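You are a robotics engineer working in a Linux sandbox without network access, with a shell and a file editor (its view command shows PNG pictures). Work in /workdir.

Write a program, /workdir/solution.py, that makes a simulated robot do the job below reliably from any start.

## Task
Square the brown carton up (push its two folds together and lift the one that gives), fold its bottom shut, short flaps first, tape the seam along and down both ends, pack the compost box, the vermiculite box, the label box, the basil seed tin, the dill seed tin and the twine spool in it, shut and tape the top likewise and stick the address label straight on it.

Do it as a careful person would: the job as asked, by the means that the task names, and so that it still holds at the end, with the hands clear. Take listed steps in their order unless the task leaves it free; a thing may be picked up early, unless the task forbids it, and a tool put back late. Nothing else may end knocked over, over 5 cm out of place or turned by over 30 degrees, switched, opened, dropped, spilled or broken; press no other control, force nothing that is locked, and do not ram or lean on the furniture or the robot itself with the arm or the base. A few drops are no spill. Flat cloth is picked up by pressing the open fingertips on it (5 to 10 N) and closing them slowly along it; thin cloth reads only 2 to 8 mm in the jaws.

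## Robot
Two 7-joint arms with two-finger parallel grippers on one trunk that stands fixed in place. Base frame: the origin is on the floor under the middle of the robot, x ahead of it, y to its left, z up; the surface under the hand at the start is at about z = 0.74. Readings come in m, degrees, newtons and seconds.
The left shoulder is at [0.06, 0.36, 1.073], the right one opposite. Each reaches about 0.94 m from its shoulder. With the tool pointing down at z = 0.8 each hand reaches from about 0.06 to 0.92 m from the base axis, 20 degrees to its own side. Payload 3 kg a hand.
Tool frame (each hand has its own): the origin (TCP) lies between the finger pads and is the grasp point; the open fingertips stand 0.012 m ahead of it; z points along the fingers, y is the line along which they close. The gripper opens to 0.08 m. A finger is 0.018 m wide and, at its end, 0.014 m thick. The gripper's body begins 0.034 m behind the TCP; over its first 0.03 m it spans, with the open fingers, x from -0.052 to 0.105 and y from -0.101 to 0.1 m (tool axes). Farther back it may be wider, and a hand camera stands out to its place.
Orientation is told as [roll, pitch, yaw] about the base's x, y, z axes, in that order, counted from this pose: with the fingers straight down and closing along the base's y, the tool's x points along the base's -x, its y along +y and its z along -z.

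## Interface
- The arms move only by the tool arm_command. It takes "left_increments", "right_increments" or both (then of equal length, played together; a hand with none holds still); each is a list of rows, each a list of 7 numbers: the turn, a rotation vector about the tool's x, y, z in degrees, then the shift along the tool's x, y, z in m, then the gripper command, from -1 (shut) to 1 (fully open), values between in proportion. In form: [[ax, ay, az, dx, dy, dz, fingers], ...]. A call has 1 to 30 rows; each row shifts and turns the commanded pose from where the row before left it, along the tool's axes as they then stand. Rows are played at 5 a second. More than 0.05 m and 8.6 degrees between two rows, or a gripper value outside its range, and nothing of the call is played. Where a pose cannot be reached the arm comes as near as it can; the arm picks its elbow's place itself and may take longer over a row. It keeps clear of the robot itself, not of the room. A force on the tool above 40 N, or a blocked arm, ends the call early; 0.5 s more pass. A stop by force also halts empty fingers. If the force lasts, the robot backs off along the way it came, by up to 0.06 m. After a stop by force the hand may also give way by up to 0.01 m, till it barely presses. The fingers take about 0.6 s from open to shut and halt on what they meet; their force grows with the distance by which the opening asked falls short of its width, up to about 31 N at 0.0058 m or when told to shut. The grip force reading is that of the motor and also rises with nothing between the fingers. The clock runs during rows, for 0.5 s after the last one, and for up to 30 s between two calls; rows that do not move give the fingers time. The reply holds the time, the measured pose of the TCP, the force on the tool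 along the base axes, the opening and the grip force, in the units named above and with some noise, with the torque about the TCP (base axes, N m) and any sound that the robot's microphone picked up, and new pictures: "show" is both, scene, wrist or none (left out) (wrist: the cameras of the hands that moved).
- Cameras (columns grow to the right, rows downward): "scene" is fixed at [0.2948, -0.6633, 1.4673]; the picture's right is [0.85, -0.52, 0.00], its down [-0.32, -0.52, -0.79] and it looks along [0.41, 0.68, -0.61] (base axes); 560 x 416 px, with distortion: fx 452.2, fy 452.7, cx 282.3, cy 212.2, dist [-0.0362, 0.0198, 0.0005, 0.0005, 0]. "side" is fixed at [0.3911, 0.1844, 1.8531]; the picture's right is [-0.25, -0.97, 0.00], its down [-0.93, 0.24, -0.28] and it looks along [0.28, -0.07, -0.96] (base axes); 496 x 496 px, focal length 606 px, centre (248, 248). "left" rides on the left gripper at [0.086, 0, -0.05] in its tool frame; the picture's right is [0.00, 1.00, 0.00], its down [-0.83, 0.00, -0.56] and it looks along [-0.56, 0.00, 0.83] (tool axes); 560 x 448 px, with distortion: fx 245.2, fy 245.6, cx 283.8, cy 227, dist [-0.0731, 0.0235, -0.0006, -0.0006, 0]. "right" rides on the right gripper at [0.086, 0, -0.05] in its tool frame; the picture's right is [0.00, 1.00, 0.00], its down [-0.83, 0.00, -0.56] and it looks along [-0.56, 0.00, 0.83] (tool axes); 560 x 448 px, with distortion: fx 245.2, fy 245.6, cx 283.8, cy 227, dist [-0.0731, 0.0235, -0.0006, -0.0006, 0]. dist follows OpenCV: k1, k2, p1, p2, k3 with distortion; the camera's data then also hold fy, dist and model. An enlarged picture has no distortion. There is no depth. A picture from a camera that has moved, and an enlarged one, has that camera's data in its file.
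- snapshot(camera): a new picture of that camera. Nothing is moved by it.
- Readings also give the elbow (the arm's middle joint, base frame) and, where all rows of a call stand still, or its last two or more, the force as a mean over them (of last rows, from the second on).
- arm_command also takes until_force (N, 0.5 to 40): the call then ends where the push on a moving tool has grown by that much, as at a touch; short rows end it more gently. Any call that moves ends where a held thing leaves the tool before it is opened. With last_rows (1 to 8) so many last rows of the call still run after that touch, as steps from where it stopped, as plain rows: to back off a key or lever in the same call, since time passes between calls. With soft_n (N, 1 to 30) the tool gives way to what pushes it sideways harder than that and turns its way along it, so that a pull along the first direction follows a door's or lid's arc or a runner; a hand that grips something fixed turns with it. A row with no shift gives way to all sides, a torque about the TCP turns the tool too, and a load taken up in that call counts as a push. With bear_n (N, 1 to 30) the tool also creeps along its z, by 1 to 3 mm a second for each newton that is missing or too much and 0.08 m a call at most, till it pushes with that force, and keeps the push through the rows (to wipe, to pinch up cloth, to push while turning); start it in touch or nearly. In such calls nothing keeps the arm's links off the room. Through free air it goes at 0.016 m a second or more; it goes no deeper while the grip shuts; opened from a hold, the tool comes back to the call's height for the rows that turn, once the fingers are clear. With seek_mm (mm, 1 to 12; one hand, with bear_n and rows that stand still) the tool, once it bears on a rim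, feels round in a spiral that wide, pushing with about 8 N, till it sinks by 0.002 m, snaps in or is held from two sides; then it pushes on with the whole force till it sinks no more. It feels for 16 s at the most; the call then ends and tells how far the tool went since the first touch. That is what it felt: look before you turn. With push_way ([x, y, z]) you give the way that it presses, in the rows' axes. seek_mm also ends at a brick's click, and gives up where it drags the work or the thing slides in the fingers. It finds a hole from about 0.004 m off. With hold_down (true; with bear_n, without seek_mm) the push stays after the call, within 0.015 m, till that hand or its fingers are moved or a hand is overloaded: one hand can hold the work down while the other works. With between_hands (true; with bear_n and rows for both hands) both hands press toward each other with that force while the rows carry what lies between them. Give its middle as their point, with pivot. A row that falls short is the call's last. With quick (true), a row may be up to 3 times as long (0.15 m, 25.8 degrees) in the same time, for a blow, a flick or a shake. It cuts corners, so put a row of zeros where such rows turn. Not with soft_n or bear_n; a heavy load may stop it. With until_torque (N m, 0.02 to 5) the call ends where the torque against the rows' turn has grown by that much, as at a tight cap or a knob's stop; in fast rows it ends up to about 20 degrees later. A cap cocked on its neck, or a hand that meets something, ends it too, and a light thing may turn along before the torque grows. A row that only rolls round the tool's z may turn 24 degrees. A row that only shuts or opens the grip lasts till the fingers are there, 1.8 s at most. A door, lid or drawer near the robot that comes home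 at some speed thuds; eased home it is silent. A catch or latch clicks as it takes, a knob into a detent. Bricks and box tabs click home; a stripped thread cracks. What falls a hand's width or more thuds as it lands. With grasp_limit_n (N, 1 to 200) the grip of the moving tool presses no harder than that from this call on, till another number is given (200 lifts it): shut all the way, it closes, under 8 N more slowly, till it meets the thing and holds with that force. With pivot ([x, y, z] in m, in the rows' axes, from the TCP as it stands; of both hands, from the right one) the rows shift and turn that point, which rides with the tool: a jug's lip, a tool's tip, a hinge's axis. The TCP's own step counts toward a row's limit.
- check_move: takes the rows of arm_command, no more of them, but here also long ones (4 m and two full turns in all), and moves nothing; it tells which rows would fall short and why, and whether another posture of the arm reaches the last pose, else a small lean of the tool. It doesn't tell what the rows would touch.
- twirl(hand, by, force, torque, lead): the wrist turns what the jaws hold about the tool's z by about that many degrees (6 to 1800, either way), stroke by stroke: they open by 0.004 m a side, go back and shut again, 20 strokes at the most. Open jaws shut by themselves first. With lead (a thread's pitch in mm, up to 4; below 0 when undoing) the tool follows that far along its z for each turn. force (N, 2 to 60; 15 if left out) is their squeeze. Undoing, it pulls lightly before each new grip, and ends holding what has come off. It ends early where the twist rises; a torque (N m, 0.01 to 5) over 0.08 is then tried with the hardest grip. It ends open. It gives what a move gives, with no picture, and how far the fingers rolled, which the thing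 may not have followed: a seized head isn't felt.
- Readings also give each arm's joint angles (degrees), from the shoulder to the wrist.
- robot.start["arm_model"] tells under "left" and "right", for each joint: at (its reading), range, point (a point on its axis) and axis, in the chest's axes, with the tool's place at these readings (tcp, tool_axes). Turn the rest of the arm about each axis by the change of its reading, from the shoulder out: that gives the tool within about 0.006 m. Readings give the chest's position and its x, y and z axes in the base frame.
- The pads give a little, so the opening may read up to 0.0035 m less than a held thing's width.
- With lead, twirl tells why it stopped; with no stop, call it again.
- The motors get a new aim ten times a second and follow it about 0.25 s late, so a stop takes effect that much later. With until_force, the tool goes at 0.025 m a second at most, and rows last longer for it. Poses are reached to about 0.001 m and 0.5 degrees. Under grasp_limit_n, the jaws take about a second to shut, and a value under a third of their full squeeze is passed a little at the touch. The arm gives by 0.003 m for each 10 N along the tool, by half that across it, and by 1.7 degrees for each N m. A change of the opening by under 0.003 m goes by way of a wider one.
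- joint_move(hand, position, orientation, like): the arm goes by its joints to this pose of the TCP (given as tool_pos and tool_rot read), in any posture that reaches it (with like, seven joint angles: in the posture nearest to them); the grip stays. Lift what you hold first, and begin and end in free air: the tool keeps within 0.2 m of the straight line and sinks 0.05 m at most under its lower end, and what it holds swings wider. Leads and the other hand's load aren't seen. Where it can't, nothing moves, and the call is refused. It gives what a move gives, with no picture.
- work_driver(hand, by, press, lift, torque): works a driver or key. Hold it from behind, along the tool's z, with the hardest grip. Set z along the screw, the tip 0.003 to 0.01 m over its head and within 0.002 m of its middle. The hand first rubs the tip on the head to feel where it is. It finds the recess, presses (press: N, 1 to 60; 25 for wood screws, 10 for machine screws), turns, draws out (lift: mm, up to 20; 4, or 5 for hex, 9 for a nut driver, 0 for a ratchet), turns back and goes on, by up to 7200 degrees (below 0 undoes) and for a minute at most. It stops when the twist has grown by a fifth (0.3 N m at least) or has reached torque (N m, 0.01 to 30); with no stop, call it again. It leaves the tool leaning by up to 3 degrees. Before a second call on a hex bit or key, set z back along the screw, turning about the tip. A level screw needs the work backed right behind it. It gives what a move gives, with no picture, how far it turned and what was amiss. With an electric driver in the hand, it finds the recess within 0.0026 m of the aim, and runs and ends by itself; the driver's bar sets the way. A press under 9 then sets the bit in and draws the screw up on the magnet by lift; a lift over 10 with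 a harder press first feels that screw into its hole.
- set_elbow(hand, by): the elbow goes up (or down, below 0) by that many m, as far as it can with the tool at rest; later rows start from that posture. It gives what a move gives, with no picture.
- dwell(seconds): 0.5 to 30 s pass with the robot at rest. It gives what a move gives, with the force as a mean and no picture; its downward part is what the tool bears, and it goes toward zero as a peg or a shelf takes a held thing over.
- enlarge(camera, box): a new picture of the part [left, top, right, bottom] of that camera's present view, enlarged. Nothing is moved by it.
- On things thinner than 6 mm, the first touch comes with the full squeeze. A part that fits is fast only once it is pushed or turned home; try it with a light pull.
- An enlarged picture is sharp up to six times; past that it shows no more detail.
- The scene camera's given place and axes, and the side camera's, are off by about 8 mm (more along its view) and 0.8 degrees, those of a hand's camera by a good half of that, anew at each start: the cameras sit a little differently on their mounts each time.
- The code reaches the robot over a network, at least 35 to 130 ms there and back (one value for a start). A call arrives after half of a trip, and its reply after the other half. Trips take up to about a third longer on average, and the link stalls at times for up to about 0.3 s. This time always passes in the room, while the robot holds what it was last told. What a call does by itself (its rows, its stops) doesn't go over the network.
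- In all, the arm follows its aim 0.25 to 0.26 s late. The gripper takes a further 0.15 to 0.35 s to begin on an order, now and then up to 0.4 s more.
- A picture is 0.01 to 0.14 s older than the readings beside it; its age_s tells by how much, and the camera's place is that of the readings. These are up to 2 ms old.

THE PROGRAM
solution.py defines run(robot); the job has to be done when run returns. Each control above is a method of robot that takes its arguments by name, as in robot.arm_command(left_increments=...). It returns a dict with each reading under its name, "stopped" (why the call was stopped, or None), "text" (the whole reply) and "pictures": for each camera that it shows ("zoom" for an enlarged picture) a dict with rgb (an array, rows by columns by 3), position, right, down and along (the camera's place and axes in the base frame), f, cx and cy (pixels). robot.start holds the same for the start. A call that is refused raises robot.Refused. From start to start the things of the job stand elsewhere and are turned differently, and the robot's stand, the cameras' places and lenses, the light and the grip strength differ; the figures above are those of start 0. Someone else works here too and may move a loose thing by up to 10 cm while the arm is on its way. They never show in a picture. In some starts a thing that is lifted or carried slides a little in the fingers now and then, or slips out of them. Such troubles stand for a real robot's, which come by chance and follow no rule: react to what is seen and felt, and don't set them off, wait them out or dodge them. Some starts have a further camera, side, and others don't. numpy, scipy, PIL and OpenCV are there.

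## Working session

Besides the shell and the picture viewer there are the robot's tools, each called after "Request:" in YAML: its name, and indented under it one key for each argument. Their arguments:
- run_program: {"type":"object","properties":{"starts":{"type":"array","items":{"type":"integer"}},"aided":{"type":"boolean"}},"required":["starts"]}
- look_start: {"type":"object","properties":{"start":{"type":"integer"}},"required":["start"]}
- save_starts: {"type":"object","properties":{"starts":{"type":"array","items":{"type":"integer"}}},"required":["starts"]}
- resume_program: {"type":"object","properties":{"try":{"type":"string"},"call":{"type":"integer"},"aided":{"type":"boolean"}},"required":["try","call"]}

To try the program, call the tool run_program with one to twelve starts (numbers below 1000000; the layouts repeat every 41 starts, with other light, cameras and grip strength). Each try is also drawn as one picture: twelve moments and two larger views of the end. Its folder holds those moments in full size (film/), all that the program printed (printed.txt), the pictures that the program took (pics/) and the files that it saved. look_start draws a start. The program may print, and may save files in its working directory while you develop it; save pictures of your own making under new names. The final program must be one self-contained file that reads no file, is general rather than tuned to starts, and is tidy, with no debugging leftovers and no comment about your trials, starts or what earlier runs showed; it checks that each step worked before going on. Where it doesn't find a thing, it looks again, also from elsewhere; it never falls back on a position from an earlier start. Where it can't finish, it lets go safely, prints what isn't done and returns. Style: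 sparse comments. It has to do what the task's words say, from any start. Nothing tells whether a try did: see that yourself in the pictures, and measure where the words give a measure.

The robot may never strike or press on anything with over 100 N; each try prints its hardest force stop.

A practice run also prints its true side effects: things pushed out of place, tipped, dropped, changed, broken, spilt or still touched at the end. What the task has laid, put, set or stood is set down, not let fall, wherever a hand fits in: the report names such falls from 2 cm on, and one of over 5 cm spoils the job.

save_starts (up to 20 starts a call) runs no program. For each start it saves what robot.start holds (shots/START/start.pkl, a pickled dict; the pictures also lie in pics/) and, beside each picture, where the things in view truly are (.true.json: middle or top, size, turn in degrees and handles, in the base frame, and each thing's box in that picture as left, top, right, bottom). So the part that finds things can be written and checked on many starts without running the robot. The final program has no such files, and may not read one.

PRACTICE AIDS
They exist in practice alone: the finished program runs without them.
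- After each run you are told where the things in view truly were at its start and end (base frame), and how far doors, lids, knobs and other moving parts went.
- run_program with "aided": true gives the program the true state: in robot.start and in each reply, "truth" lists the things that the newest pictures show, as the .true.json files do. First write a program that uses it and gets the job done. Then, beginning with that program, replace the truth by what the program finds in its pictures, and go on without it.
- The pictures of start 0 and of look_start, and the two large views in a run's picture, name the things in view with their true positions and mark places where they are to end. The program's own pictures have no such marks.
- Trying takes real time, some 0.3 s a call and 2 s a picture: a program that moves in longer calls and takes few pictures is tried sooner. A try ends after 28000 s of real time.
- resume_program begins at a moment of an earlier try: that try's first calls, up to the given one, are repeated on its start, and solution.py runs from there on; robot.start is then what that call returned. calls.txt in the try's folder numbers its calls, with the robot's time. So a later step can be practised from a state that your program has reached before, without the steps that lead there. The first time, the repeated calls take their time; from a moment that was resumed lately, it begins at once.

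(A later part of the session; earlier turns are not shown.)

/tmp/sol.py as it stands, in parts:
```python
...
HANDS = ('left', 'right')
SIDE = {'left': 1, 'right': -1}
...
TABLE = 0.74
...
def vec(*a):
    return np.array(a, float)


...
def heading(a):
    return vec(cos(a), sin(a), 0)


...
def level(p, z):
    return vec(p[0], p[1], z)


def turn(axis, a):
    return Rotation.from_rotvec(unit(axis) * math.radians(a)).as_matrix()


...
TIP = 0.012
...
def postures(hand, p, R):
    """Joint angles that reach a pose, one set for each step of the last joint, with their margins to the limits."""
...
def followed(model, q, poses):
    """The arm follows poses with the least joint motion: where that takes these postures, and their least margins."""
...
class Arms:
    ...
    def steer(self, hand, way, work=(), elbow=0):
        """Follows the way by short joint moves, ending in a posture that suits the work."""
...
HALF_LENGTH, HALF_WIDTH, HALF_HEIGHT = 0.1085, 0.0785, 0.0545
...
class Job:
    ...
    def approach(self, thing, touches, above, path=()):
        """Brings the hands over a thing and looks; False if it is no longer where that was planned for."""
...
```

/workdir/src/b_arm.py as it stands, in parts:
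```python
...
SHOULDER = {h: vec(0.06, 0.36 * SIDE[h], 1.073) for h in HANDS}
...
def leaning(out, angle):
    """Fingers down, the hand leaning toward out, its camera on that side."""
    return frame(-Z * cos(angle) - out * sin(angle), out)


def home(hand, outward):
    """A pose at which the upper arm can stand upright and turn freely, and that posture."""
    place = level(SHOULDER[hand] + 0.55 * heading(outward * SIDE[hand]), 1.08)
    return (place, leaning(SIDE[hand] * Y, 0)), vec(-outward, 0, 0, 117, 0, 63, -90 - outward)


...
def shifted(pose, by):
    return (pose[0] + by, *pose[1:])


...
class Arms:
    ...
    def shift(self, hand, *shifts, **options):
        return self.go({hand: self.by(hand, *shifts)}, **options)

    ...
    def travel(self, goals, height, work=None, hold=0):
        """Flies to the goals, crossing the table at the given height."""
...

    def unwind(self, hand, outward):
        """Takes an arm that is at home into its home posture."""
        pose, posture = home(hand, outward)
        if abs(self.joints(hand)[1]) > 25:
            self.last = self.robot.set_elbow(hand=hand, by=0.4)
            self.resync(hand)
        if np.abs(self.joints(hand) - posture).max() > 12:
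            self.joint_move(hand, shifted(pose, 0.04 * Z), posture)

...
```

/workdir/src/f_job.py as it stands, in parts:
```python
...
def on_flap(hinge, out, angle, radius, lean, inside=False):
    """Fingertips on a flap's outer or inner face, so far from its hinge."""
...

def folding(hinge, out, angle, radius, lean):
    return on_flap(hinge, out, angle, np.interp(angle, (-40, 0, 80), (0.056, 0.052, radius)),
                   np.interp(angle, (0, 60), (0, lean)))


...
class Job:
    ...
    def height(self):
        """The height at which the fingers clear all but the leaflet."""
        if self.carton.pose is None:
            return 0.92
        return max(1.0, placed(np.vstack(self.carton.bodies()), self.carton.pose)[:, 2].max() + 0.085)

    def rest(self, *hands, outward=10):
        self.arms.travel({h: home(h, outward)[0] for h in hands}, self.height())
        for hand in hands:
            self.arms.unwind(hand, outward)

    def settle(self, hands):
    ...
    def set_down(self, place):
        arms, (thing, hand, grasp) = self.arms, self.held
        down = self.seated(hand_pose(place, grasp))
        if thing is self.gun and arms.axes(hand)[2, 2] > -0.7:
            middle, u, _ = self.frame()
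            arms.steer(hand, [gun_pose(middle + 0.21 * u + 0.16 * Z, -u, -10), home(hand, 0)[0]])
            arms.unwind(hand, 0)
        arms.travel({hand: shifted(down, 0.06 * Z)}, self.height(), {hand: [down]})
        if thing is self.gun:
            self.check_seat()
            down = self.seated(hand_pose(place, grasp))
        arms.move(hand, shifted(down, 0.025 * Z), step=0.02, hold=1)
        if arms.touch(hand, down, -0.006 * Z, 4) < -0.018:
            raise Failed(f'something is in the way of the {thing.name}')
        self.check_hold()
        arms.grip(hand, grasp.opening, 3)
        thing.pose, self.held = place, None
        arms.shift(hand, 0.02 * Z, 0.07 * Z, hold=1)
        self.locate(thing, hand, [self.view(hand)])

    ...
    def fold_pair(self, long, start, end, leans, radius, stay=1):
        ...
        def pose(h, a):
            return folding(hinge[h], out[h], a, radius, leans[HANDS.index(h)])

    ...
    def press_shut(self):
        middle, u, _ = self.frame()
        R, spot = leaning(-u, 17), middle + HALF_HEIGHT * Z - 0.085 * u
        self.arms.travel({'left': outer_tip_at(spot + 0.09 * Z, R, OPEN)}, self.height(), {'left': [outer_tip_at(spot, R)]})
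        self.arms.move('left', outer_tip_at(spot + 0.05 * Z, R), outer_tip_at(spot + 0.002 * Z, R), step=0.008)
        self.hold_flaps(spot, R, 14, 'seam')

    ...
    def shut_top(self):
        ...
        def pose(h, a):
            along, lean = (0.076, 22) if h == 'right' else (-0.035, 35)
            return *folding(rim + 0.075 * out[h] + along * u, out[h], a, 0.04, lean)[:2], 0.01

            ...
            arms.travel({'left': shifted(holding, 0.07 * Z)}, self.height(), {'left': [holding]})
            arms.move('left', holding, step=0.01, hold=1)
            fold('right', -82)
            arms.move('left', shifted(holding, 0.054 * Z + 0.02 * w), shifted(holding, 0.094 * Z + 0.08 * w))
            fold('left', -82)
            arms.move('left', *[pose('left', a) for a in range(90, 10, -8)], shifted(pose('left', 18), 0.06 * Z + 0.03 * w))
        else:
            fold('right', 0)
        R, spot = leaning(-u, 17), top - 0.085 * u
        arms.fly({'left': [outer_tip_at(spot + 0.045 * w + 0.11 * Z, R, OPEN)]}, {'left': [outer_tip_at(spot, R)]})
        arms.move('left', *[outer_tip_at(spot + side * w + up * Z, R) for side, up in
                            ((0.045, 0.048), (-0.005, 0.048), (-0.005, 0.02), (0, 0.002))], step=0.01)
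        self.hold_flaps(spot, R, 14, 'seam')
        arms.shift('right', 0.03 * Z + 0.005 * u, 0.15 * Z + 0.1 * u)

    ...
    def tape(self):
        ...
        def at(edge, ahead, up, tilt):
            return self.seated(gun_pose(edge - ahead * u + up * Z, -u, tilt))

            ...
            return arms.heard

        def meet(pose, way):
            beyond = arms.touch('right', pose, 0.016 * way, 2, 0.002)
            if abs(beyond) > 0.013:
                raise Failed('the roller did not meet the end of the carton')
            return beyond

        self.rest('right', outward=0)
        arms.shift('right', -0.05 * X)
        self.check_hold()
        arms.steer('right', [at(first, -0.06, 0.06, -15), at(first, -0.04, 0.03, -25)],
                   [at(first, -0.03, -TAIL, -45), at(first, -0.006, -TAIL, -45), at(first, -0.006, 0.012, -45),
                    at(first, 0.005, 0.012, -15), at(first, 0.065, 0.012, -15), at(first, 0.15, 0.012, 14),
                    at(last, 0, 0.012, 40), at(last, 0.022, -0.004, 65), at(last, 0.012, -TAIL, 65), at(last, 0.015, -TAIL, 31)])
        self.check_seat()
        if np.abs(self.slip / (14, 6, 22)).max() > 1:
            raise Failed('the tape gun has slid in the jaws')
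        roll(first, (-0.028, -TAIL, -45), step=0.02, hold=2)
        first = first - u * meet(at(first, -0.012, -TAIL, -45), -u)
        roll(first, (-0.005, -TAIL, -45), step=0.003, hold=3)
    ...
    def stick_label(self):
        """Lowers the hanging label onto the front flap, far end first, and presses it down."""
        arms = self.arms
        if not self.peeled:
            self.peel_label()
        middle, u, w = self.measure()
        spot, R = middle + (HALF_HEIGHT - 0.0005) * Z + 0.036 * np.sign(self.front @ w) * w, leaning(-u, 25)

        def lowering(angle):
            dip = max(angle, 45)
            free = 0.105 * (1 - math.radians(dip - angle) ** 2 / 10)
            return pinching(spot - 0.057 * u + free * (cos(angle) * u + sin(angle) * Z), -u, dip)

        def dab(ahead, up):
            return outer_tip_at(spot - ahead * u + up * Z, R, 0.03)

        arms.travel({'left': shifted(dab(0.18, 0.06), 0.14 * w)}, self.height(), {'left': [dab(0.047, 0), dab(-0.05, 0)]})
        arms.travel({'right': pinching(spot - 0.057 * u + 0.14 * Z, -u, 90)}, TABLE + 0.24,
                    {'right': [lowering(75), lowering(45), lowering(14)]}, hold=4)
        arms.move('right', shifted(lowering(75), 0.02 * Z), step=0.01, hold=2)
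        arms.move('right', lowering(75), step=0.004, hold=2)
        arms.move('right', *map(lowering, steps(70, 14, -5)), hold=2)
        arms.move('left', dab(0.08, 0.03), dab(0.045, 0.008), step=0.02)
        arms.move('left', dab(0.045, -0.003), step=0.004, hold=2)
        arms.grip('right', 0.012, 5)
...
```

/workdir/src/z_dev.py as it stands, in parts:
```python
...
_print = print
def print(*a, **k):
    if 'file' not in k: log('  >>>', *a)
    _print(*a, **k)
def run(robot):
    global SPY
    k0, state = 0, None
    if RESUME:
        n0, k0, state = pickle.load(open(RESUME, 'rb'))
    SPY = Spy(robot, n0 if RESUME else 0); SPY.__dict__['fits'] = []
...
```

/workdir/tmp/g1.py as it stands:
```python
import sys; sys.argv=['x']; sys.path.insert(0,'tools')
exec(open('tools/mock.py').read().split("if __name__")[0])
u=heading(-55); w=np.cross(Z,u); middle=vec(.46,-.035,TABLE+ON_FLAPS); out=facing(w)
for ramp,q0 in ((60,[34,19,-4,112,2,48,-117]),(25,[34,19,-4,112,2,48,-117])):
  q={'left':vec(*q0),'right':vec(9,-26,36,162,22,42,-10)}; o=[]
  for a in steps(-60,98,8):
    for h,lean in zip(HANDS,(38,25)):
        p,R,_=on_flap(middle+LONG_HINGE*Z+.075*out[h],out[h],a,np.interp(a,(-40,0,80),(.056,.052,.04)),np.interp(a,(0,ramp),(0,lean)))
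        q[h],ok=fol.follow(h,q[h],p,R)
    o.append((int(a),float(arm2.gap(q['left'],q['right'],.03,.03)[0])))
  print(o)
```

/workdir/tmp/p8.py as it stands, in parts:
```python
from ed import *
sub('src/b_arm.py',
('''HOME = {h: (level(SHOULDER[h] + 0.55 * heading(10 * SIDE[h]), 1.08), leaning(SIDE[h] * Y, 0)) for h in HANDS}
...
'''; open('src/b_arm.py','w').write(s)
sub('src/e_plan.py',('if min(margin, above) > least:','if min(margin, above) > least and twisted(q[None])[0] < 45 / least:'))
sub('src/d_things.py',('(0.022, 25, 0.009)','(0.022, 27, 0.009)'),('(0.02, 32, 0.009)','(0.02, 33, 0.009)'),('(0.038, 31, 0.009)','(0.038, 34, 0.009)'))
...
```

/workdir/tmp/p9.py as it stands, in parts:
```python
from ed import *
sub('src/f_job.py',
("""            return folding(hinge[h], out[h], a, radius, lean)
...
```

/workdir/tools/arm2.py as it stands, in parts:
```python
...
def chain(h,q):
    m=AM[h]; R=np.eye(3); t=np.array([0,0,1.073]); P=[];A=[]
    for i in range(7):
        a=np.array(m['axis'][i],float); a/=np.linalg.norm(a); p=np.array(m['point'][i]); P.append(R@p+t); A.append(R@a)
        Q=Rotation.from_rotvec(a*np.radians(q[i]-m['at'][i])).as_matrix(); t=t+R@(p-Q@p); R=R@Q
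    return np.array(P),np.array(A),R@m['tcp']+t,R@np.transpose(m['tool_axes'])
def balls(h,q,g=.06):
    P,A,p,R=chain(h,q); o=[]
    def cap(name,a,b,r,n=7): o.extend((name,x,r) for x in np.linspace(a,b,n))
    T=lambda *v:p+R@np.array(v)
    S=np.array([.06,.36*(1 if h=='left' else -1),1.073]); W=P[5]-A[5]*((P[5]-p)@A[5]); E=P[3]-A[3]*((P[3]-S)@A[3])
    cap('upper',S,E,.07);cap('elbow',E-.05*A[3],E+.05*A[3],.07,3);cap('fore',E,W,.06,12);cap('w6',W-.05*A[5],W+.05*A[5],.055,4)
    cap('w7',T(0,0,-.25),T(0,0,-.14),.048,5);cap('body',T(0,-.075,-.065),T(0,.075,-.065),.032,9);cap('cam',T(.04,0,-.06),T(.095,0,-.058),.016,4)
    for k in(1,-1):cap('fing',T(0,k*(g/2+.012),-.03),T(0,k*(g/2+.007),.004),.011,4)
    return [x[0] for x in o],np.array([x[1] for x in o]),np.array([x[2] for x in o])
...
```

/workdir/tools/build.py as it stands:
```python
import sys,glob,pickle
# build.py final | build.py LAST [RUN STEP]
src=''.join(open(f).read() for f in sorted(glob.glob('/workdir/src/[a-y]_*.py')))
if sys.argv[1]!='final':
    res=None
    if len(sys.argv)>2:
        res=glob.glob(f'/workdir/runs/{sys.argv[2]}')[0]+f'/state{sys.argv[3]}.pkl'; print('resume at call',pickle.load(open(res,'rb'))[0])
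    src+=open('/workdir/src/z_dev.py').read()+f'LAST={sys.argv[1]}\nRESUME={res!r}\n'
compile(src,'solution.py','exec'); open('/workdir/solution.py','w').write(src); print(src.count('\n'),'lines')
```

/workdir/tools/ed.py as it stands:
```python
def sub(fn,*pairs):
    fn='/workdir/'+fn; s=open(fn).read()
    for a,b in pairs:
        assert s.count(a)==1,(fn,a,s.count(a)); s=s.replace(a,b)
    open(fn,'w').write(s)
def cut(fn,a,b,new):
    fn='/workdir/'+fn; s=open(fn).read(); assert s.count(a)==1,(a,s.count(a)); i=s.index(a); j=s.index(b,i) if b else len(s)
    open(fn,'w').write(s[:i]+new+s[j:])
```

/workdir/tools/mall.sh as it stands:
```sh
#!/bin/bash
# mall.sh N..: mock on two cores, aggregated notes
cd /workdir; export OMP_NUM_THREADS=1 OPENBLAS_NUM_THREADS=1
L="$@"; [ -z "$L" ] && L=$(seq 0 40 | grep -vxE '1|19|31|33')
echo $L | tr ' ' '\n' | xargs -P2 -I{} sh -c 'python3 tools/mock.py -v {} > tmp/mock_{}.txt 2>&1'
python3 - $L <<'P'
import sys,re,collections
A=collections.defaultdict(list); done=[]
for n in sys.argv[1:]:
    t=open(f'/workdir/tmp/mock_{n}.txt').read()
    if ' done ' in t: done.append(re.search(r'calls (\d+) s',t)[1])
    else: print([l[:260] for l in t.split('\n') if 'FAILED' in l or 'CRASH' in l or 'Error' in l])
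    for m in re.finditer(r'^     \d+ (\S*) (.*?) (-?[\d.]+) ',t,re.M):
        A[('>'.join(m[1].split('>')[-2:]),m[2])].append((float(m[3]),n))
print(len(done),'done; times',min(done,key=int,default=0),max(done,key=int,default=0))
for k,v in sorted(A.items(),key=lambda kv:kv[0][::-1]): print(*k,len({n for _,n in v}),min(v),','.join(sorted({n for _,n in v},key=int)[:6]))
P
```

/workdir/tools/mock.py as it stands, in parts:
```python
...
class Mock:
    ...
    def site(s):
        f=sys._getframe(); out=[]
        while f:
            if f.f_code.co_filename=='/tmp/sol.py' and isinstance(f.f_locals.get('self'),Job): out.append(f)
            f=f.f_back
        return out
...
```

```bash
cd /workdir; python3 - <<'E'
import sys; sys.path.insert(0,'tools')
import arm2,numpy as np
for h in('left','right'):
    print(h,arm2.chain(h,[0,0,0,117,0,63,-90])[1].round(2)[[3,5]])
E
sed -i "s/cap('w6',W-.05\*A\[5\],W+.05\*A\[5\],.055,4)/cap('w6',W-.005*A[5],W+.08*A[5],.05,4)/" tools/arm2.py;  python3 tools/arm2.py 0[45] 0.035 | cut -c1-120 | awk '{print $1,$2,$(NF-3),$(NF-2),$(NF-1),$NF}' | grep -v 'body body\|fing' | head -40
```

```text
left [[-0.  1. -0.]
 [-0.  1. -0.]]
right [[0. 1. 0.]
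 [0. 1. 0.]]
044_start6/ 32 g_flat:1113>locate:1007>travel:333 0.004 body w7
044_start6/ 42 -0.002 body w6 EVENT
044_start9/ 29 bring_flat:1112>travel:333 0.034 w7 w6
044_start9/ 32 bring_flat:1116>travel:333 0.026 w7 w6
044_start9/ 33 bring_flat:1118 0.024 w7 w6
044_start9/ 34 bring_flat:1118 0.031 w7 w6
044_start9/ 35 bring_flat:1120 0.027 w7 w6
045_start9/ 33 flat:1221>approach:1079>travel:333 0.026 w7 w6
045_start9/ 36 mpt:1616>bring_flat:1222>drag:1158 0.023 w7 w6
045_start9/ 37 mpt:1616>bring_flat:1222>drag:1161 0.021 w7 w6
045_start9/ 38 mpt:1616>bring_flat:1222>drag:1161 0.02 w7 w6
049_start7/ 176 0.039 fore body EVENT
049_start7/ 177 attempt:1764>let_go:1747 0.031 fore body
049_start7/ 178 attempt:1764>let_go:1747 0.028 fore body
049_start9/ 35 flat:1300>approach:1136>travel:350 0.027 w7 w6
049_start9/ 38 _up:1368>bring_flat:1301>drag:1237 0.028 w7 w6
049_start9/ 39 ring_flat:1301>drag:1240>touch:289 0.026 w7 w6
050_start0/ 341 mbda>:1816>seal:1626>shut_top:1616 0.022 body w6
050_start0/ 344 -0.003 body w6 EVENT
050_start0/ 385 mbda>:1816>seal:1626>shut_top:1616 0.034 body fore
050_start0/ 559 0.012 body w6 EVENT
050_start0/ 560 0.012 body w6 EVENT
050_start0/ 561 0.012 body w6 EVENT
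050_start0/ 563 -0.004 body w6 EVENT
050_start0/ 669 genexpr>:1168>scan:1110>travel:400 0.003 elbow elbow
050_start13 35 flat:1373>approach:1209>travel:400 0.033 w7 w6
050_start13 483 mbda>:1816>seal:1626>shut_top:1616 0.032 body w6
050_start7/ 343 mbda>:1816>seal:1626>shut_top:1616 0.03 body w6
050_start7/ 348 -0.003 body w6 EVENT
050_start9/ 40 flat:1373>approach:1209>travel:400 0.023 w7 w6
050_start9/ 43 _up:1442>bring_flat:1374>drag:1310 0.023 w7 w6
050_start9/ 44 ring_flat:1374>drag:1313>touch:333 0.03 w7 w6
050_start9/ 45 ring_flat:1374>drag:1313>touch:333 0.032 w7 w6
050_start9/ 308 mbda>:1816>seal:1626>shut_top:1616 0.027 body w6
050_start9/ 311 -0.005 body w6 EVENT
```

View /workdir/start0/pics/000_side.png

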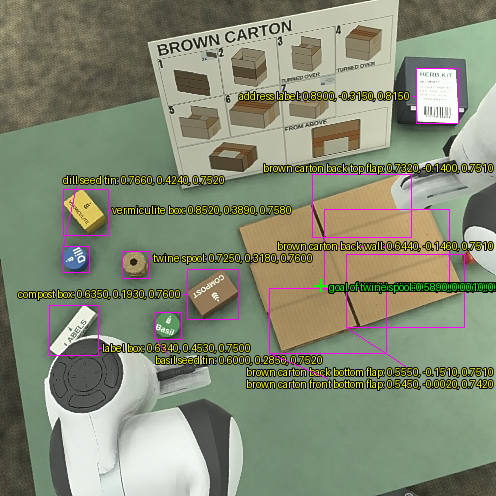

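```bash
cd /workdir; sed -i "s/cap('w6',W-.005\*A\[5\],W+.08\*A\[5\],.05,4)/k=-1 if h=='left' else 1; cap('w6',W-k*.005*A[5],W+k*.07*A[5],.05,4)/" tools/arm2.py;  python3 tools/arm2.py 0[45] 0.03 | cut -c1-120 | awk '{print $1,$2,$3,$4,$5,$6,$7}' | grep -v 'body body\|fing\|let_go' | head -50; python3 tmp/g1.py
```

```text
044_start6/ 32 g_flat:1113>locate:1007>travel:333 0.004 body w7 
044_start6/ 42 g_flat:1124>locate:1007>travel:333 0.007 body w6 EVENT
045_start9/ 38 mpt:1616>bring_flat:1222>drag:1161 0.029 w7 w6 
050_start0/ 99 26>shut_bottom:1564>fold_pair:1554 0.02 w6 w7 
050_start0/ 155 ><lambda>:1814>seal:1629>take:1223 0.028 w6 elbow 
050_start0/ 156 ><lambda>:1814>seal:1629>take:1224 0.015 w6 elbow 
050_start0/ 157 :1814>seal:1629>take:1225>grip:323 0.018 w6 elbow 
050_start0/ 341 mbda>:1816>seal:1626>shut_top:1616 0.027 body w6 
050_start0/ 379 >seal:1626>shut_top:1611>fold:1606 0.026 w6 w6 
050_start0/ 386 mbda>:1816>seal:1626>shut_top:1617 -0.006 w6 fore 
050_start0/ 387 top:1619>hold_flaps:1579>press:327 -0.003 w6 fore 
050_start0/ 388 mbda>:1816>seal:1626>shut_top:1620 0.004 w6 fore EVENT
050_start0/ 389 5>settle:1098>rest:1092>travel:400 0.004 w6 fore EVENT
050_start0/ 669 genexpr>:1168>scan:1110>travel:400 0.003 elbow elbow 
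050_start7/ 390 mbda>:1816>seal:1626>shut_top:1617 0.002 w6 fore 
050_start7/ 391 top:1619>hold_flaps:1579>press:327 0.005 w6 fore 
[(-60, 0.108), (-52, 0.099), (-44, 0.087), (-36, 0.073), (-28, 0.058), (-20, 0.042), (-12, 0.026), (-4, 0.01), (4, 0.006), (12, 0.016), (20, 0.028), (28, 0.043), (36, 0.06), (44, 0.079), (52, 0.072), (60, 0.066), (68, 0.063), (76, 0.061), (84, 0.058), (92, 0.056), (98, 0.055)]
[(-60, 0.108), (-52, 0.099), (-44, 0.087), (-36, 0.073), (-28, 0.058), (-20, 0.042), (-12, 0.026), (-4, 0.01), (4, 0.021), (12, 0.072), (20, 0.12), (28, 0.106), (36, 0.093), (44, 0.082), (52, 0.072), (60, 0.066), (68, 0.063), (76, 0.061), (84, 0.058), (92, 0.056), (98, 0.055)]
```

```bash
cd /workdir; cat > tmp/p10.py <<'E'
from ed import *
sub('src/e_plan.py',
("""def folding(hinge, out, angle, radius, lean):
    return on_flap(hinge, out, angle, np.interp(angle, (-40, 0, 80), (0.056, 0.052, radius)),
                   np.interp(angle, (0, 60), (0, lean)))
""","""def folding(hinge, out, angle, radius, lean, aside=0):
    \"\"\"The hand starts upright but for a tilt aside, which keeps its wrist off the other's.\"\"\"
    p, R, gap = on_flap(hinge, out, angle, np.interp(angle, (-40, 0, 80), (0.058, 0.056, radius)),
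                        np.interp(angle, (0, 45), (0, lean)))
    tilted = turn(-out, np.interp(angle, (5, 35), (aside, 0))) @ R
    return p + TIP * (R - tilted)[:, 2], tilted, gap
"""))
sub('src/f_job.py',
("radius, leans[HANDS.index(h)])","radius, leans[HANDS.index(h)], 8 * long)"),
("""        arms.steer('right', [at(first, -0.06, 0.06, -15), at(first, -0.04, 0.03, -25)],
""","""        high = TABLE + 0.21 - top[2]
        arms.steer('right', [at(first, -0.06, high + 0.03, -15), at(first, -0.04, high, -25)],
"""))
E
PYTHONPATH=tools python3 tmp/p10.py; tools/mall.sh 0 9 25 36
```

```text
4 done; times 899 921
seal:1643>shut_top:1634 arms close body/body 4 (0.036, '0') 0,9,25,36
seal:1643>shut_top:1637 arms close body/body 4 (0.044, '0') 0,9,25,36
shut_top:1636>hold_flaps:1590 arms close body/body 4 (0.036, '0') 0,9,25,36
seal:1643>shut_top:1634 arms close fing/body 4 (0.039, '0') 0,9,25,36
stick_label:1826 arms close w6/body 4 (0.032, '0') 0,9,25,36
stick_label:1828 arms close w6/body 4 (0.041, '0') 0,9,25,36
shut_bottom:1575>fold_pair:1565 arms close w6/w7 4 (0.003, '0') 0,9,25,36
bring_flat:1384>approach:1219 arms close w7/w6 1 (0.027, '9') 9
bring_flat:1385>drag:1321 arms close w7/w6 1 (0.041, '9') 9
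bring_flat:1385>drag:1324 arms close w7/w6 1 (0.041, '9') 9
bring_flat:1385>drag:1326 arms close w7/w6 1 (0.041, '9') 9
stand_up:1515>tumble:1495 left wrist spin 2 (-148.907, '0') 0,36
stand_up:1515>tumble:1498 left wrist spin 2 (-148.223, '0') 0,36
stand_up:1515>tumble:1506 left wrist spin 2 (-133.022, '0') 0,36
seal:1651>tape:1685 right REFUSED 4 (-0.144, '0') 0,9,25,36
take:1230>approach:1219 right hand near carton 1 (0.001, '36') 36
seal:1651>tape:1685 right jm swing 4 (-0.143, '0') 0,9,25,36
shut_bottom:1571>splay:1544 right margin j4 4 (4.667, '0') 0,9,25,36
shut_bottom:1571>splay:1545 right margin j4 4 (4.667, '0') 0,9,25,36
stick_label:1813>peel_label:1801 right wrist spin 1 (-119.205, '36') 36
stick_label:1813>peel_label:1803 right wrist spin 2 (-128.954, '36') 0,36
stick_label:1813>peel_label:1804 right wrist spin 1 (-127.252, '36') 36
stick_label:1813>peel_label:1805 right wrist spin 1 (-121.617, '36') 36
stick_label:1813>peel_label:1807 right wrist spin 1 (-120.414, '36') 36Traceback (most recent call last):
  File "/workdir/tmp/p10.py", line 2, in <module>
    sub('src/e_plan.py',
    ~~~^^^^^^^^^^^^^^^^^
    ("""def folding(hinge, out, angle, radius, lean):
    ^^^^^^^^^^^^^^^^^^^^^^^^^^^^^^^^^^^^^^^^^^^^^^^^^
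    ...<7 lines>...
        return p + TIP * (R - tilted)[:, 2], tilted, gap
        ^^^^^^^^^^^^^^^^^^^^^^^^^^^^^^^^^^^^^^^^^^^^^^^^
    """))
    ^^^^^
  File "/workdir/tools/ed.py", line 4, in sub
    assert s.count(a)==1,(fn,a,s.count(a)); s=s.replace(a,b)
           ^^^^^^^^^^^^^
AssertionError: ('/workdir/src/e_plan.py', 'def folding(hinge, out, angle, radius, lean):\n    return on_flap(hinge, out, angle, np.interp(angle, (-40, 0, 80), (0.056, 0.052, radius)),\n                   np.interp(angle, (0, 60), (0, lean)))\n', 0)
```

```bash
cd /workdir; sed -i "s#src/e_plan.py#src/f_job.py#" tmp/p10.py; PYTHONPATH=tools python3 tmp/p10.py && tools/mall.sh 0 9 | grep -v 'wrist spin\|bring_flat\|splay'; TRACE=stick_label python3 tools/mock.py 0 2>&1 | cut -c1-160 | head -32
```

```text
2 done; times 900 905
seal:1646>shut_top:1637 arms close body/body 2 (0.036, '0') 0,9
seal:1646>shut_top:1640 arms close body/body 2 (0.044, '0') 0,9
shut_top:1639>hold_flaps:1593 arms close body/body 2 (0.036, '0') 0,9
seal:1646>shut_top:1637 arms close fing/body 2 (0.039, '0') 0,9
stick_label:1830 arms close w6/body 2 (0.032, '0') 0,9
stick_label:1832 arms close w6/body 2 (0.041, '0') 0,9
shut_bottom:1578>fold_pair:1568 arms close w6/w7 2 (0.037, '0') 0,9
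seal:1654>tape:1689 right REFUSED 2 (-0.144, '0') 0,9
seal:1654>tape:1689 right jm swing 2 (-0.14, '0') 0,9
       383 rest 1105 l [0.602 0.456 1.08 ] [15, 0, -25, 117, 0, 63, -100]
       jm l [0.602 0.456 1.12 ] [ -10.   -1.   -0.  113.   -0.   68. -100.]
       385 look 1095 r [ 0.793 -0.284  0.888] [7, 38, -4, 99, -86, 13, 14]
       387 peel_label 1807 r [ 0.803 -0.287  0.83 ] [8, 46, -6, 92, -93, 12, 22]
       388 peel_label 1808 r [ 0.841 -0.299  0.83 ] [4, 52, -3, 84, -84, 13, 10]
       389 peel_label 1809 r [ 0.841 -0.299  0.825] [4, 52, -3, 84, -84, 12, 11]
       390 peel_label 1811 r [ 0.803 -0.287  0.973] [0, 30, 5, 101, -72, 18, -4]
       391 look 1095 l [0.46  0.161 1.106] [5, -22, 16, 137, 18, 62, -77]
       jm l [0.46  0.161 1.106] [ 29. -21.  -6. 137.   8.  60. -70.]
       394 stick_label 1829 l [0.503 0.211 0.923] [37, -3, -16, 151, 53, 16, -83]
       jm r [ 0.721 -0.211  0.98 ] [ 29.  20. -17. 116. -38.  19. -58.]
       jm r [ 0.639 -0.136  0.986] [-13.  15.  38. 121. -43.  36. -85.]
       jm r [ 0.493 -0.001  0.998] [ -34.   29.   80.  121.  -39.   58. -133.]
       jm r [0.457 0.032 1.   ] [ -25.   20.   73.  121.  -23.   56. -154.]
       399 stick_label 1832 r [0.474 0.008 0.982] [-36, 28, 78, 124, -17, 49, -164]
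       400 stick_label 1833 r [0.474 0.008 0.962] [-33, 30, 74, 125, -18, 47, -164]
       401 stick_label 1834 r [ 0.518 -0.056  0.882] [-43, 57, 69, 122, -12, 47, -186]
       402 stick_label 1835 l [0.465 0.02  0.871] [49, 15, -2, 139, 68, 4, -75]
       403 stick_label 1836 l [0.465 0.02  0.86 ] [48, 17, 0, 137, 73, 3, -79]
       404 stick_label 1837 r [ 0.518 -0.056  0.882] [-43, 57, 69, 122, -12, 47, -186]
       405 stick_label 1839 r [ 0.541 -0.088  0.882] [-46, 58, 68, 119, -13, 51, -189]
       406 stick_label 1840 r [ 0.622 -0.203  0.982] [-53, 55, 73, 102, -10, 74, -193]
       407 stick_label 1842 l [0.477 0.004 0.873] [51, 17, -4, 136, 62, 5, -69]
       408 stick_label 1843 l [0.477 0.004 0.86 ] [49, 19, -1, 135, 67, 4, -74]
       409 stick_label 1842 l [ 0.488 -0.013  0.873] [53, 19, -6, 133, 58, 6, -64]
       410 stick_label 1843 l [ 0.488 -0.013  0.86 ] [51, 21, -3, 132, 62, 5, -68]
       411 stick_label 1842 l [ 0.5   -0.029  0.873] [55, 21, -8, 130, 55, 7, -60]
       412 stick_label 1843 l [ 0.5   -0.029  0.86 ] [53, 23, -5, 129, 58, 6, -64]
       413 stick_label 1842 l [ 0.511 -0.046  0.873] [56, 23, -10, 127, 52, 8, -57]
       414 stick_label 1843 l [ 0.511 -0.046  0.86 ] [55, 25, -7, 126, 55, 7, -60]
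       415 stick_label 1842 l [ 0.52  -0.058  0.873] [58, 25, -11, 124, 50, 10, -55]
       416 stick_label 1843 l [ 0.52  -0.058  0.86 ] [56, 27, -9, 123, 53, 8, -57]
```

```bash
cd /workdir; TRACE=tape python3 tools/mock.py 0 2>&1 | cut -c1-160 | grep -A7 ' rest 110. r' | head -24; grep -n "tape:16[0-9]*>steer" runs/050_start0/log.txt | cut -c1-200 | head -14
```

```text
       118 rest 1105 r [ 0.61 -0.36  1.08] [4, 0, -4, 117, 0, 63, -90]
       119 tape 1686 r [ 0.56 -0.36  1.08] [4, -8, -4, 127, -1, 62, -89]
       jm r [ 0.576 -0.314  1.104] [ 56. -25. -51. 137.  -6.  39. -58.]
       jm r [ 0.592 -0.269  1.129] [ 80. -51. -74. 142. -49.  19.  -4.]
       jm r [ 0.606 -0.244  1.099] [ 94. -60. -93. 137. -88.  -1.  44.]
       jm r [ 0.606 -0.244  1.099] [  99.  -47.  -98.  125. -123.  -14.   89.]
       125 roll 1675 r [ 0.625 -0.271  0.976] [109, -67, -115, 118, -124, -20, 87]
       126 tape 1697 r [ 0.607 -0.245  0.976] [105, -73, -111, 124, -126, -12, 84]
--
       320 rest 1105 r [ 0.61 -0.36  1.08] [6, 0, -6, 117, 0, 63, -90]
       321 tape 1686 r [ 0.56 -0.36  1.08] [6, -8, -6, 127, -1, 62, -89]
       jm r [ 0.56 -0.36  1.08] [-45. -12.  43. 127.   9.  62. -97.]
       jm r [ 0.56 -0.36  1.08] [ -74.  -25.   68.  126.   25.   66. -109.]
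       jm r [ 0.606 -0.244  1.099] [-81.  41.  79. 131. -98. -18.  65.]
       jm r [ 0.606 -0.244  1.099] [ -81.   46.   81.  127. -114.  -14.   80.]
       327 roll 1675 r [ 0.625 -0.271  0.904] [-70, 77, 59, 117, -120, -18, 72]
       328 tape 1697 r [ 0.607 -0.245  0.904] [-74, 84, 63, 123, -123, -9, 69]
218:161 332.3 ttempt:1845><lambda>:1814>seal:1633>tape:1659>steer:362>joint_move:405 |r [0.612,-0.395,1.018] F[0.1,0.0,-3.8] g0.022 q[-108,-18,105,121,0,55,-68]
219:162 334.7 ttempt:1845><lambda>:1814>seal:1633>tape:1659>steer:362>joint_move:405 |r [0.607,-0.319,1.08] F[0.0,-0.4,-4.8] g0.022 q[-102,34,107,135,-41,36,-15]
220:163 336.6 ttempt:1845><lambda>:1814>seal:1633>tape:1659>steer:362>joint_move:405 |r [0.601,-0.243,1.141] F[-0.1,0.4,-4.3] g0.022 q[-92,53,97,139,-78,4,34]
221:164 338.3 ttempt:1845><lambda>:1814>seal:1633>tape:1659>steer:362>joint_move:405 |r [0.59,-0.221,1.116] F[0.2,-0.9,-3.6] g0.022 q[-87,58,93,136,-108,5,61]
520:401 871.1 ttempt:1845><lambda>:1816>seal:1633>tape:1659>steer:362>joint_move:405 |r [0.614,-0.414,0.983] F[0.4,0.1,-5.1] g0.022 q[-54,23,60,114,-45,73,-44]
521:402 872.9 ttempt:1845><lambda>:1816>seal:1633>tape:1659>steer:362>joint_move:405 |r [0.619,-0.341,1.028] F[-0.1,-0.1,-4.8] g0.022 q[-86,28,92,126,-39,49,-29]
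522:403 875.0 ttempt:1845><lambda>:1816>seal:1633>tape:1659>steer:362>joint_move:405 |r [0.626,-0.22,1.069] F[-0.3,0.2,-4.2] g0.022 q[-80,59,86,134,-79,8,22]
523:404 876.7 ttempt:1845><lambda>:1816>seal:1633>tape:1659>steer:362>joint_move:405 |r [0.615,-0.189,1.044] F[0.5,0.2,-4.8] g0.022 q[-73,64,80,128,-118,1,61]
641:495 1062.1 ttempt:1845><lambda>:1816>seal:1633>tape:1659>steer:362>joint_move:405 |r [0.574,-0.381,1.005] F[0.2,0.1,-3.5] g0.022 q[-100,-1,104,129,-27,55,-63]
642:496 1064.3 ttempt:1845><lambda>:1816>seal:1633>tape:1659>steer:362>joint_move:405 |r [0.588,-0.307,1.04] F[-0.1,-0.6,-3.6] g0.022 q[-100,36,103,141,-58,29,-9]
643:497 1066.4 ttempt:1845><lambda>:1816>seal:1633>tape:1659>steer:362>joint_move:405 |r [0.598,-0.253,1.067] F[0.9,-0.6,-4.9] g0.022 q[-89,57,89,138,-97,9,40]
644:498 1068.2 ttempt:1845><lambda>:1816>seal:1633>tape:1659>steer:362>joint_move:405 |r [0.59,-0.222,1.044] F[-0.5,-0.7,-3.7] g0.022 q[-82,62,85,133,-135,5,82]
```

```bash
cd /workdir; cat > tools/mockpatch.py <<'E'
if '_route' not in globals(): _route=route
def route(model,hand,start,approach,work,elbow):
    c,ch=_route(model,hand,start,approach,work,elbow)
    if 'tape' in [f.f_code.co_name for f in m.site()] and hand=='right' and m.job.packed:
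        print('cost',c,len(approach)); [print('   ',a[0],x.round()) for a,x in zip(approach,ch)]
    return c,ch
E
python3 tools/mock.py 0 | head -48 | cut -c1-100; rm tools/mockpatch.py
```

```text
cost 105.63463403480593 35
    [ 0.56 -0.36  1.08] [ -8.  -9.   8. 127.   1.  62. -91.]
    [ 0.56 -0.36  1.08] [-30. -10.  28. 127.   5.  62. -94.]
    [ 0.56 -0.36  1.08] [-45. -12.  43. 127.   9.  62. -97.]
    [ 0.56 -0.36  1.08] [ -56.  -14.   53.  127.   13.   63. -100.]
    [ 0.56 -0.36  1.08] [ -74.  -25.   68.  126.   25.   66. -109.]
    [ 0.56 -0.36  1.08] [-109.   22.  114.  126.  -22.   65.  -73.]
    [ 0.562 -0.355  1.083] [-106.   27.  113.  127.  -26.   64.  -67.]
    [ 0.564 -0.35   1.085] [-104.   32.  112.  128.  -30.   64.  -61.]
    [ 0.565 -0.345  1.088] [-101.   37.  111.  128.  -34.   63.  -55.]
    [ 0.567 -0.34   1.091] [-102.   38.  112.  129.  -35.   60.  -52.]
    [ 0.569 -0.335  1.094] [-103.   39.  112.  131.  -35.   58.  -49.]
    [ 0.571 -0.33   1.096] [-103.   40.  112.  132.  -35.   55.  -46.]
    [ 0.572 -0.324  1.099] [-104.   41.  113.  133.  -35.   52.  -43.]
    [ 0.574 -0.319  1.102] [-104.   42.  113.  134.  -36.   49.  -40.]
    [ 0.576 -0.314  1.104] [-104.   43.  113.  135.  -36.   46.  -37.]
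    [ 0.578 -0.309  1.107] [-104.   44.  113.  136.  -36.   43.  -34.]
    [ 0.579 -0.304  1.11 ] [-104.   44.  112.  137.  -37.   40.  -31.]
    [ 0.581 -0.299  1.113] [-104.   45.  112.  138.  -37.   37.  -28.]
    [ 0.583 -0.294  1.115] [-104.   46.  111.  139.  -38.   34.  -25.]
    [ 0.585 -0.289  1.118] [-104.   46.  111.  140.  -38.   30.  -22.]
    [ 0.586 -0.284  1.121] [-104.   46.  110.  141.  -39.   27.  -19.]
    [ 0.588 -0.279  1.123] [-102.   49.  109.  141.  -44.   25.  -13.]
    [ 0.59  -0.274  1.126] [-100.   51.  107.  141.  -49.   23.   -7.]
    [ 0.592 -0.269  1.129] [-99.  53. 105. 141. -54.  21.  -1.]
    [ 0.593 -0.263  1.132] [-97.  55. 104. 141. -59.  19.   5.]
    [ 0.595 -0.258  1.134] [-96.  56. 102. 141. -63.  17.  11.]
    [ 0.597 -0.253  1.137] [-95.  57. 101. 140. -68.  14.  17.]
    [ 0.599 -0.248  1.14 ] [-93.  56.  99. 140. -72.  10.  23.]
    [ 0.6   -0.243  1.142] [-92.  53.  97. 139. -74.   4.  29.]
    [ 0.602 -0.238  1.145] [-91.  50.  95. 138. -79.  -2.  38.]
    [ 0.604 -0.241  1.122] [-88.  52.  90. 138. -82.  -4.  41.]
    [ 0.606 -0.244  1.099] [-86.  60.  87. 137. -88.  -1.  44.]
    [ 0.606 -0.244  1.099] [-81.  41.  79. 131. -98. -18.  65.]
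    [ 0.606 -0.244  1.099] [ -82.   44.   80.  130. -105.  -16.   71.]
    [ 0.606 -0.244  1.099] [ -81.   46.   81.  127. -114.  -14.   80.]
0 done 426 calls 900 s; cpu 16 jm 87 elbow 3
     73 stand_up:1518>tumble:1498 left wrist spin -148.907 
     74 stand_up:1518>tumble:1501 left wrist spin -148.223 
     75 stand_up:1518>tumble:1509 left wrist spin -133.022 
     85 <lambda>:1851>seal:1646>shut_bottom:1574>splay:1547 right margin j4 4.667 
     86 <lambda>:1851>seal:1646>shut_bottom:1574>splay:1548 right margin j4 4.667 
     100 <lambda>:1851>seal:1646>shut_bottom:1578>fold_pair:1568 arms close w6/w7 0.037 
     307 <lambda>:1853>seal:1646>shut_top:1637 arms close fing/body 0.039 
     307 <lambda>:1853>seal:1646>shut_top:1637 arms close body/body 0.036 
     308 <lambda>:1853>seal:1646>shut_top:1639>hold_flaps:1593 arms close body/body 0.036 
     309 <lambda>:1853>seal:1646>shut_top:1640 arms close body/body 0.044 
     324 <lambda>:1853>seal:1654>tape:1689 right REFUSED -0.144 
```

```bash
cd /workdir; cat > tools/mockpatch.py <<'E'
if '_route' not in globals(): _route=route
def route(model,hand,start,approach,work,elbow):
    c,ch=_route(model,hand,start,approach,work,elbow)
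    if 'tape' in [f.f_code.co_name for f in m.site()] and hand=='right':
        q,mg=postures(hand,*approach[-1]); e,kept=followed(model,q,work)
        print('cost',c,ch[-1].round())
        for a,b,k in zip(q,mg,kept):
            if a[4]<-70 and b>5: print('  ',a.round(),round(b),round(k))
    return c,ch
E
python3 tools/mock.py 0 | grep -v '<lambda\|stand_up\|stick' | awk 'NR%2==1 || /cost/' | cut -c1-100; rm tools/mockpatch.py
```

```text
cost 54.691288413549024 [  99.  -47.  -98.  125. -123.  -14.   89.]
   [-86.  70.  89. 137. -92.   8.  44.] 29 10
   [-81.  41.  79. 131. -98. -18.  65.] 15 -48
   [ -82.   44.   80.  130. -105.  -16.   71.] 17 8
   [ -81.   45.   81.  128. -111.  -15.   77.] 18 10
   [ -81.   46.   82.  127. -117.  -14.   83.] 19 12
   [ -81.   47.   82.  125. -123.  -14.   89.] 19 13
   [ -81.   47.   83.  124. -129.  -14.   95.] 19 14
   [ -80.   48.   84.  123. -134.  -14.  101.] 18 15
   [ -80.   48.   85.  122. -140.  -13.  107.] 12 11
   [ -80.   49.   85.  121. -146.  -13.  113.] 6 5
   [ 94. -70. -91. 137. -92.   8.  44.] 29 10
   [  99.  -41. -101.  131.  -98.  -18.   65.] 15 -48
   [  98.  -44. -100.  130. -105.  -16.   71.] 17 -69
   [  99.  -45.  -99.  128. -111.  -15.   77.] 18 10
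   [  99.  -46.  -98.  127. -117.  -14.   83.] 19 12
   [  99.  -47.  -98.  125. -123.  -14.   89.] 19 13
   [  99.  -47.  -97.  124. -129.  -14.   95.] 19 14
   [ 100.  -48.  -96.  123. -134.  -14.  101.] 18 15
   [ 100.  -48.  -95.  122. -140.  -13.  107.] 12 11
   [ 100.  -49.  -95.  121. -146.  -13.  113.] 6 5
   [-86.  52.  86. 139. -74.  -8.  35.] 25 -48
   [-86.  55.  86. 138. -82.  -5.  41.] 28 -54
   [-78.  32.  74. 132. -90. -26.  62.] 7 -48
   [ 94. -52. -94. 139. -74.  -8.  35.] 25 -48
   [ 94. -55. -94. 138. -82.  -5.  41.] 28 -54
   [ 102.  -32. -106.  132.  -90.  -26.   62.] 7 -48
cost 105.63463403480593 [ -81.   46.   81.  127. -114.  -14.   80.]
   [-86.  87.  93. 138. -98.  23.  41.] 12 -4
   [-78.  33.  74. 132. -90. -25.  62.] 8 -62
   [ -82.   43.   80.  130. -101.  -17.   68.] 16 10
   [ -82.   45.   81.  129. -108.  -15.   74.] 18 13
   [ -81.   46.   81.  127. -114.  -14.   80.] 19 14
   [ -81.   46.   82.  126. -120.  -14.   86.] 19 15
   [ -81.   47.   83.  125. -126.  -14.   92.] 19 16
   [ -81.   48.   83.  123. -132.  -14.   98.] 19 16
   [ -80.   48.   84.  122. -137.  -13.  104.] 15 14
   [ -80.   48.   85.  121. -143.  -13.  110.] 9 -1
   [ 94. -87. -87. 138. -98.  23.  41.] 12 -33
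   [ 102.  -33. -106.  132.  -90.  -25.   62.] 8 -75
   [  98.  -43. -100.  130. -101.  -17.   68.] 16 -36
   [  98.  -45.  -99.  129. -108.  -15.   74.] 18 -36
   [  99.  -46.  -99.  127. -114.  -14.   80.] 19 -39
   [  99.  -46.  -98.  126. -120.  -14.   86.] 19 -41
   [  99.  -47.  -97.  125. -126.  -14.   92.] 19 -43
   [  99.  -48.  -97.  123. -132.  -14.   98.] 19 -45
   [ 100.  -48.  -96.  122. -137.  -13.  104.] 15 -47
   [ 100.  -48.  -95.  121. -143.  -13.  110.] 9 -1
   [-86.  52.  86. 140. -71.  -8.  32.] 25 -62
   [-86.  53.  86. 138. -78.  -7.  38.] 26 -61
   [-86.  60.  87. 137. -88.  -1.  44.] 32 -62
   [ 94. -52. -94. 140. -71.  -8.  32.] 25 -75
   [ 94. -53. -94. 138. -78.  -7.  38.] 26 -76
   [ 94. -60. -93. 137. -88.  -1.  44.] 32 -75
0 done 426 calls 900 s; cpu 14 jm 87 elbow 3
```

```bash
cd /workdir; cat > tmp/p11.py <<'E'
from ed import *
sub('src/b_arm.py',
('''def home(hand, outward):
    """A pose at which the upper arm can stand upright and turn freely, and that posture."""
    place = level(SHOULDER[hand] + 0.55 * heading(outward * SIDE[hand]), 1.08)
    return (place, leaning(SIDE[hand] * Y, 0)), vec(-outward, 0, 0, 117, 0, 63, -90 - outward)
''','''def home(hand, outward):
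    """A pose at which the upper arm can stand upright and turn freely."""
    return level(SHOULDER[hand] + 0.55 * heading(outward * SIDE[hand]), 1.08), leaning(SIDE[hand] * Y, 0)
'''),
('''    def unwind(self, hand, outward):
        """Takes an arm that is at home into its home posture."""
        pose, posture = home(hand, outward)
''','''    def unwind(self, hand, outward, swung=0):
        """Straightens an arm that is at home; with its shoulder swung, it is ready to lean sideways."""
        pose, posture = home(hand, outward), vec(-outward - swung, 0, swung, 117, 0, 63, -90 - outward)
'''))
sub('src/f_job.py',
('''    def rest(self, *hands, outward=10):
        self.arms.travel({h: home(h, outward)[0] for h in hands}, self.height())
        for hand in hands:
            self.arms.unwind(hand, outward)
''','''    def rest(self, *hands, outward=10, swung=0):
        self.arms.travel({h: home(h, outward) for h in hands}, self.height())
        for hand in hands:
            self.arms.unwind(hand, outward, swung)
'''),
("home(hand, 0)[0]])","home(hand, 0)])"),
("""        self.rest('right', outward=0)
        arms.shift('right', -0.05 * X)
""","""        self.rest('right', outward=0, swung=90)
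"""),
("leaning(-u, 25)\n\n        def lowering","leaning(-u, 22)\n\n        def lowering"),
("shifted(dab(0.18, 0.06), 0.14 * w)","shifted(dab(0.2, 0.06), 0.16 * w)"),
)
E
PYTHONPATH=tools python3 tmp/p11.py && tools/mall.sh 0 9 | grep -v 'wrist spin\|bring_flat\|splay';  TRACE=tape python3 tools/mock.py 0 2>&1 | cut -c1-160 | grep -A8 ' rest 110. r' | head -24
```

```text
2 done; times 906 910
seal:1645>shut_top:1636 arms close body/body 2 (0.036, '0') 0,9
seal:1645>shut_top:1639 arms close body/body 2 (0.044, '0') 0,9
shut_top:1638>hold_flaps:1592 arms close body/body 2 (0.036, '0') 0,9
seal:1645>shut_top:1636 arms close fing/body 2 (0.039, '0') 0,9
stick_label:1828 arms close w6/body 1 (0.049, '0') 0
shut_bottom:1577>fold_pair:1567 arms close w6/w7 2 (0.037, '0') 0,9
       118 rest 1104 r [ 0.61 -0.36  1.08] [4, 0, -4, 117, 0, 63, -90]
       jm r [ 0.61 -0.36  1.12] [-83.  -9.  79. 113.  10.  69. -97.]
       jm r [ 0.609 -0.35   1.122] [-90.  33. 103. 115. -31.  70. -61.]
       jm r [ 0.604 -0.274  1.138] [-99.  49. 107. 138. -44.  24. -10.]
       jm r [ 0.606 -0.244  1.099] [-86.  60.  87. 137. -88.  -1.  44.]
       jm r [ 0.606 -0.244  1.099] [ -81.   47.   82.  125. -123.  -14.   89.]
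       125 roll 1674 r [ 0.625 -0.271  0.976] [-71, 67, 65, 118, -124, -20, 87]
       126 tape 1695 r [ 0.607 -0.245  0.976] [-75, 73, 69, 124, -126, -12, 84]
       127 roll 1674 r [ 0.612 -0.252  0.976] [-74, 71, 68, 123, -125, -14, 84]
--
       321 rest 1104 r [ 0.61 -0.36  1.08] [6, 0, -6, 117, 0, 63, -90]
       jm r [ 0.61 -0.36  1.12] [-83.  -9.  79. 113.  10.  69. -97.]
       jm r [ 0.609 -0.35   1.122] [-90.  33. 103. 115. -31.  70. -61.]
       jm r [ 0.604 -0.274  1.138] [-99.  49. 107. 138. -44.  24. -10.]
       jm r [ 0.606 -0.244  1.099] [-86.  60.  87. 137. -88.  -1.  44.]
       jm r [ 0.606 -0.244  1.099] [ -81.   46.   81.  127. -114.  -14.   80.]
       328 roll 1674 r [ 0.625 -0.271  0.904] [-70, 77, 59, 117, -120, -18, 72]
       329 tape 1695 r [ 0.607 -0.245  0.904] [-74, 84, 63, 123, -123, -9, 69]
       330 roll 1674 r [ 0.612 -0.252  0.904] [-73, 82, 62, 121, -122, -12, 70]
```

```bash
cd /workdir; cat > tmp/p12.py <<'E'
from ed import *
sub('src/f_job.py',
("(0.076, 22) if h","(0.082, 22) if h"),
("R, spot = leaning(-u, 17), top - 0.085 * u","R, spot = leaning(-u, 21), top - 0.088 * u"),
("R, spot = leaning(-u, 17), middle + HALF_HEIGHT * Z - 0.085 * u","R, spot = leaning(-u, 21), middle + HALF_HEIGHT * Z - 0.088 * u"),
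)
E
PYTHONPATH=tools python3 tmp/p12.py && tools/mall.sh 13 2 25 36
python3 tools/build.py 12
```

```text
4 done; times 909 925
seal:1645>shut_top:1636 arms close fing/body 4 (0.048, '13') 2,13,25,36
stick_label:1828 arms close w6/body 2 (0.049, '25') 25,36
shut_bottom:1577>fold_pair:1567 arms close w6/w7 4 (0.037, '13') 2,13,25,36
bring_flat:1386>approach:1221 arms close w7/w6 2 (0.034, '2') 2,13
bring_flat:1387>drag:1323 arms close w7/w6 1 (0.043, '13') 13
bring_flat:1387>drag:1326 arms close w7/w6 1 (0.046, '13') 13
bring_flat:1387>drag:1328 arms close w7/w6 1 (0.042, '13') 13
take:1232>approach:1221 left hand near carton 1 (0.003, '13') 13
stand_up:1517>tumble:1497 left wrist spin 1 (-148.907, '36') 36
stand_up:1517>tumble:1500 left wrist spin 1 (-148.223, '36') 36
stand_up:1517>tumble:1508 left wrist spin 1 (-133.022, '36') 36
take:1232>approach:1221 right hand near carton 1 (0.001, '36') 36
seal:1659>rest:1104 right margin j4 1 (3.438, '13') 13
shut_bottom:1573>splay:1546 right margin j4 4 (4.667, '13') 2,13,25,36
shut_bottom:1573>splay:1547 right margin j4 4 (4.667, '13') 2,13,25,36
stick_label:1815>peel_label:1805 right margin j6 1 (1.717, '2') 2
stick_label:1815>peel_label:1806 right margin j6 1 (2.811, '2') 2
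stick_label:1815>peel_label:1803 right wrist spin 1 (-119.205, '36') 36
stick_label:1815>peel_label:1805 right wrist spin 1 (-128.954, '36') 36
stick_label:1815>peel_label:1806 right wrist spin 1 (-127.252, '36') 36
stick_label:1815>peel_label:1807 right wrist spin 1 (-121.617, '36') 36
stick_label:1815>peel_label:1809 right wrist spin 1 (-120.414, '36') 36
1990 lines
```

```bash
cd /workdir; python3 - <<'E'
import sys; sys.path.insert(0,'tools')
from ed import *
sub('src/z_dev.py',("""    _print(*a, **k)
""","""    _print(*a, **k)
    if 'file' not in k and str(a[0]).startswith('Trouble'):
        TROUBLES.append(1)
        if len(TROUBLES) > 4: raise RuntimeError('too many troubles')
TROUBLES = []
"""))
E
python3 tools/build.py 12; nohup tools/mall.sh > tmp/mall.txt 2>&1 &
```

```text
1994 lines
```

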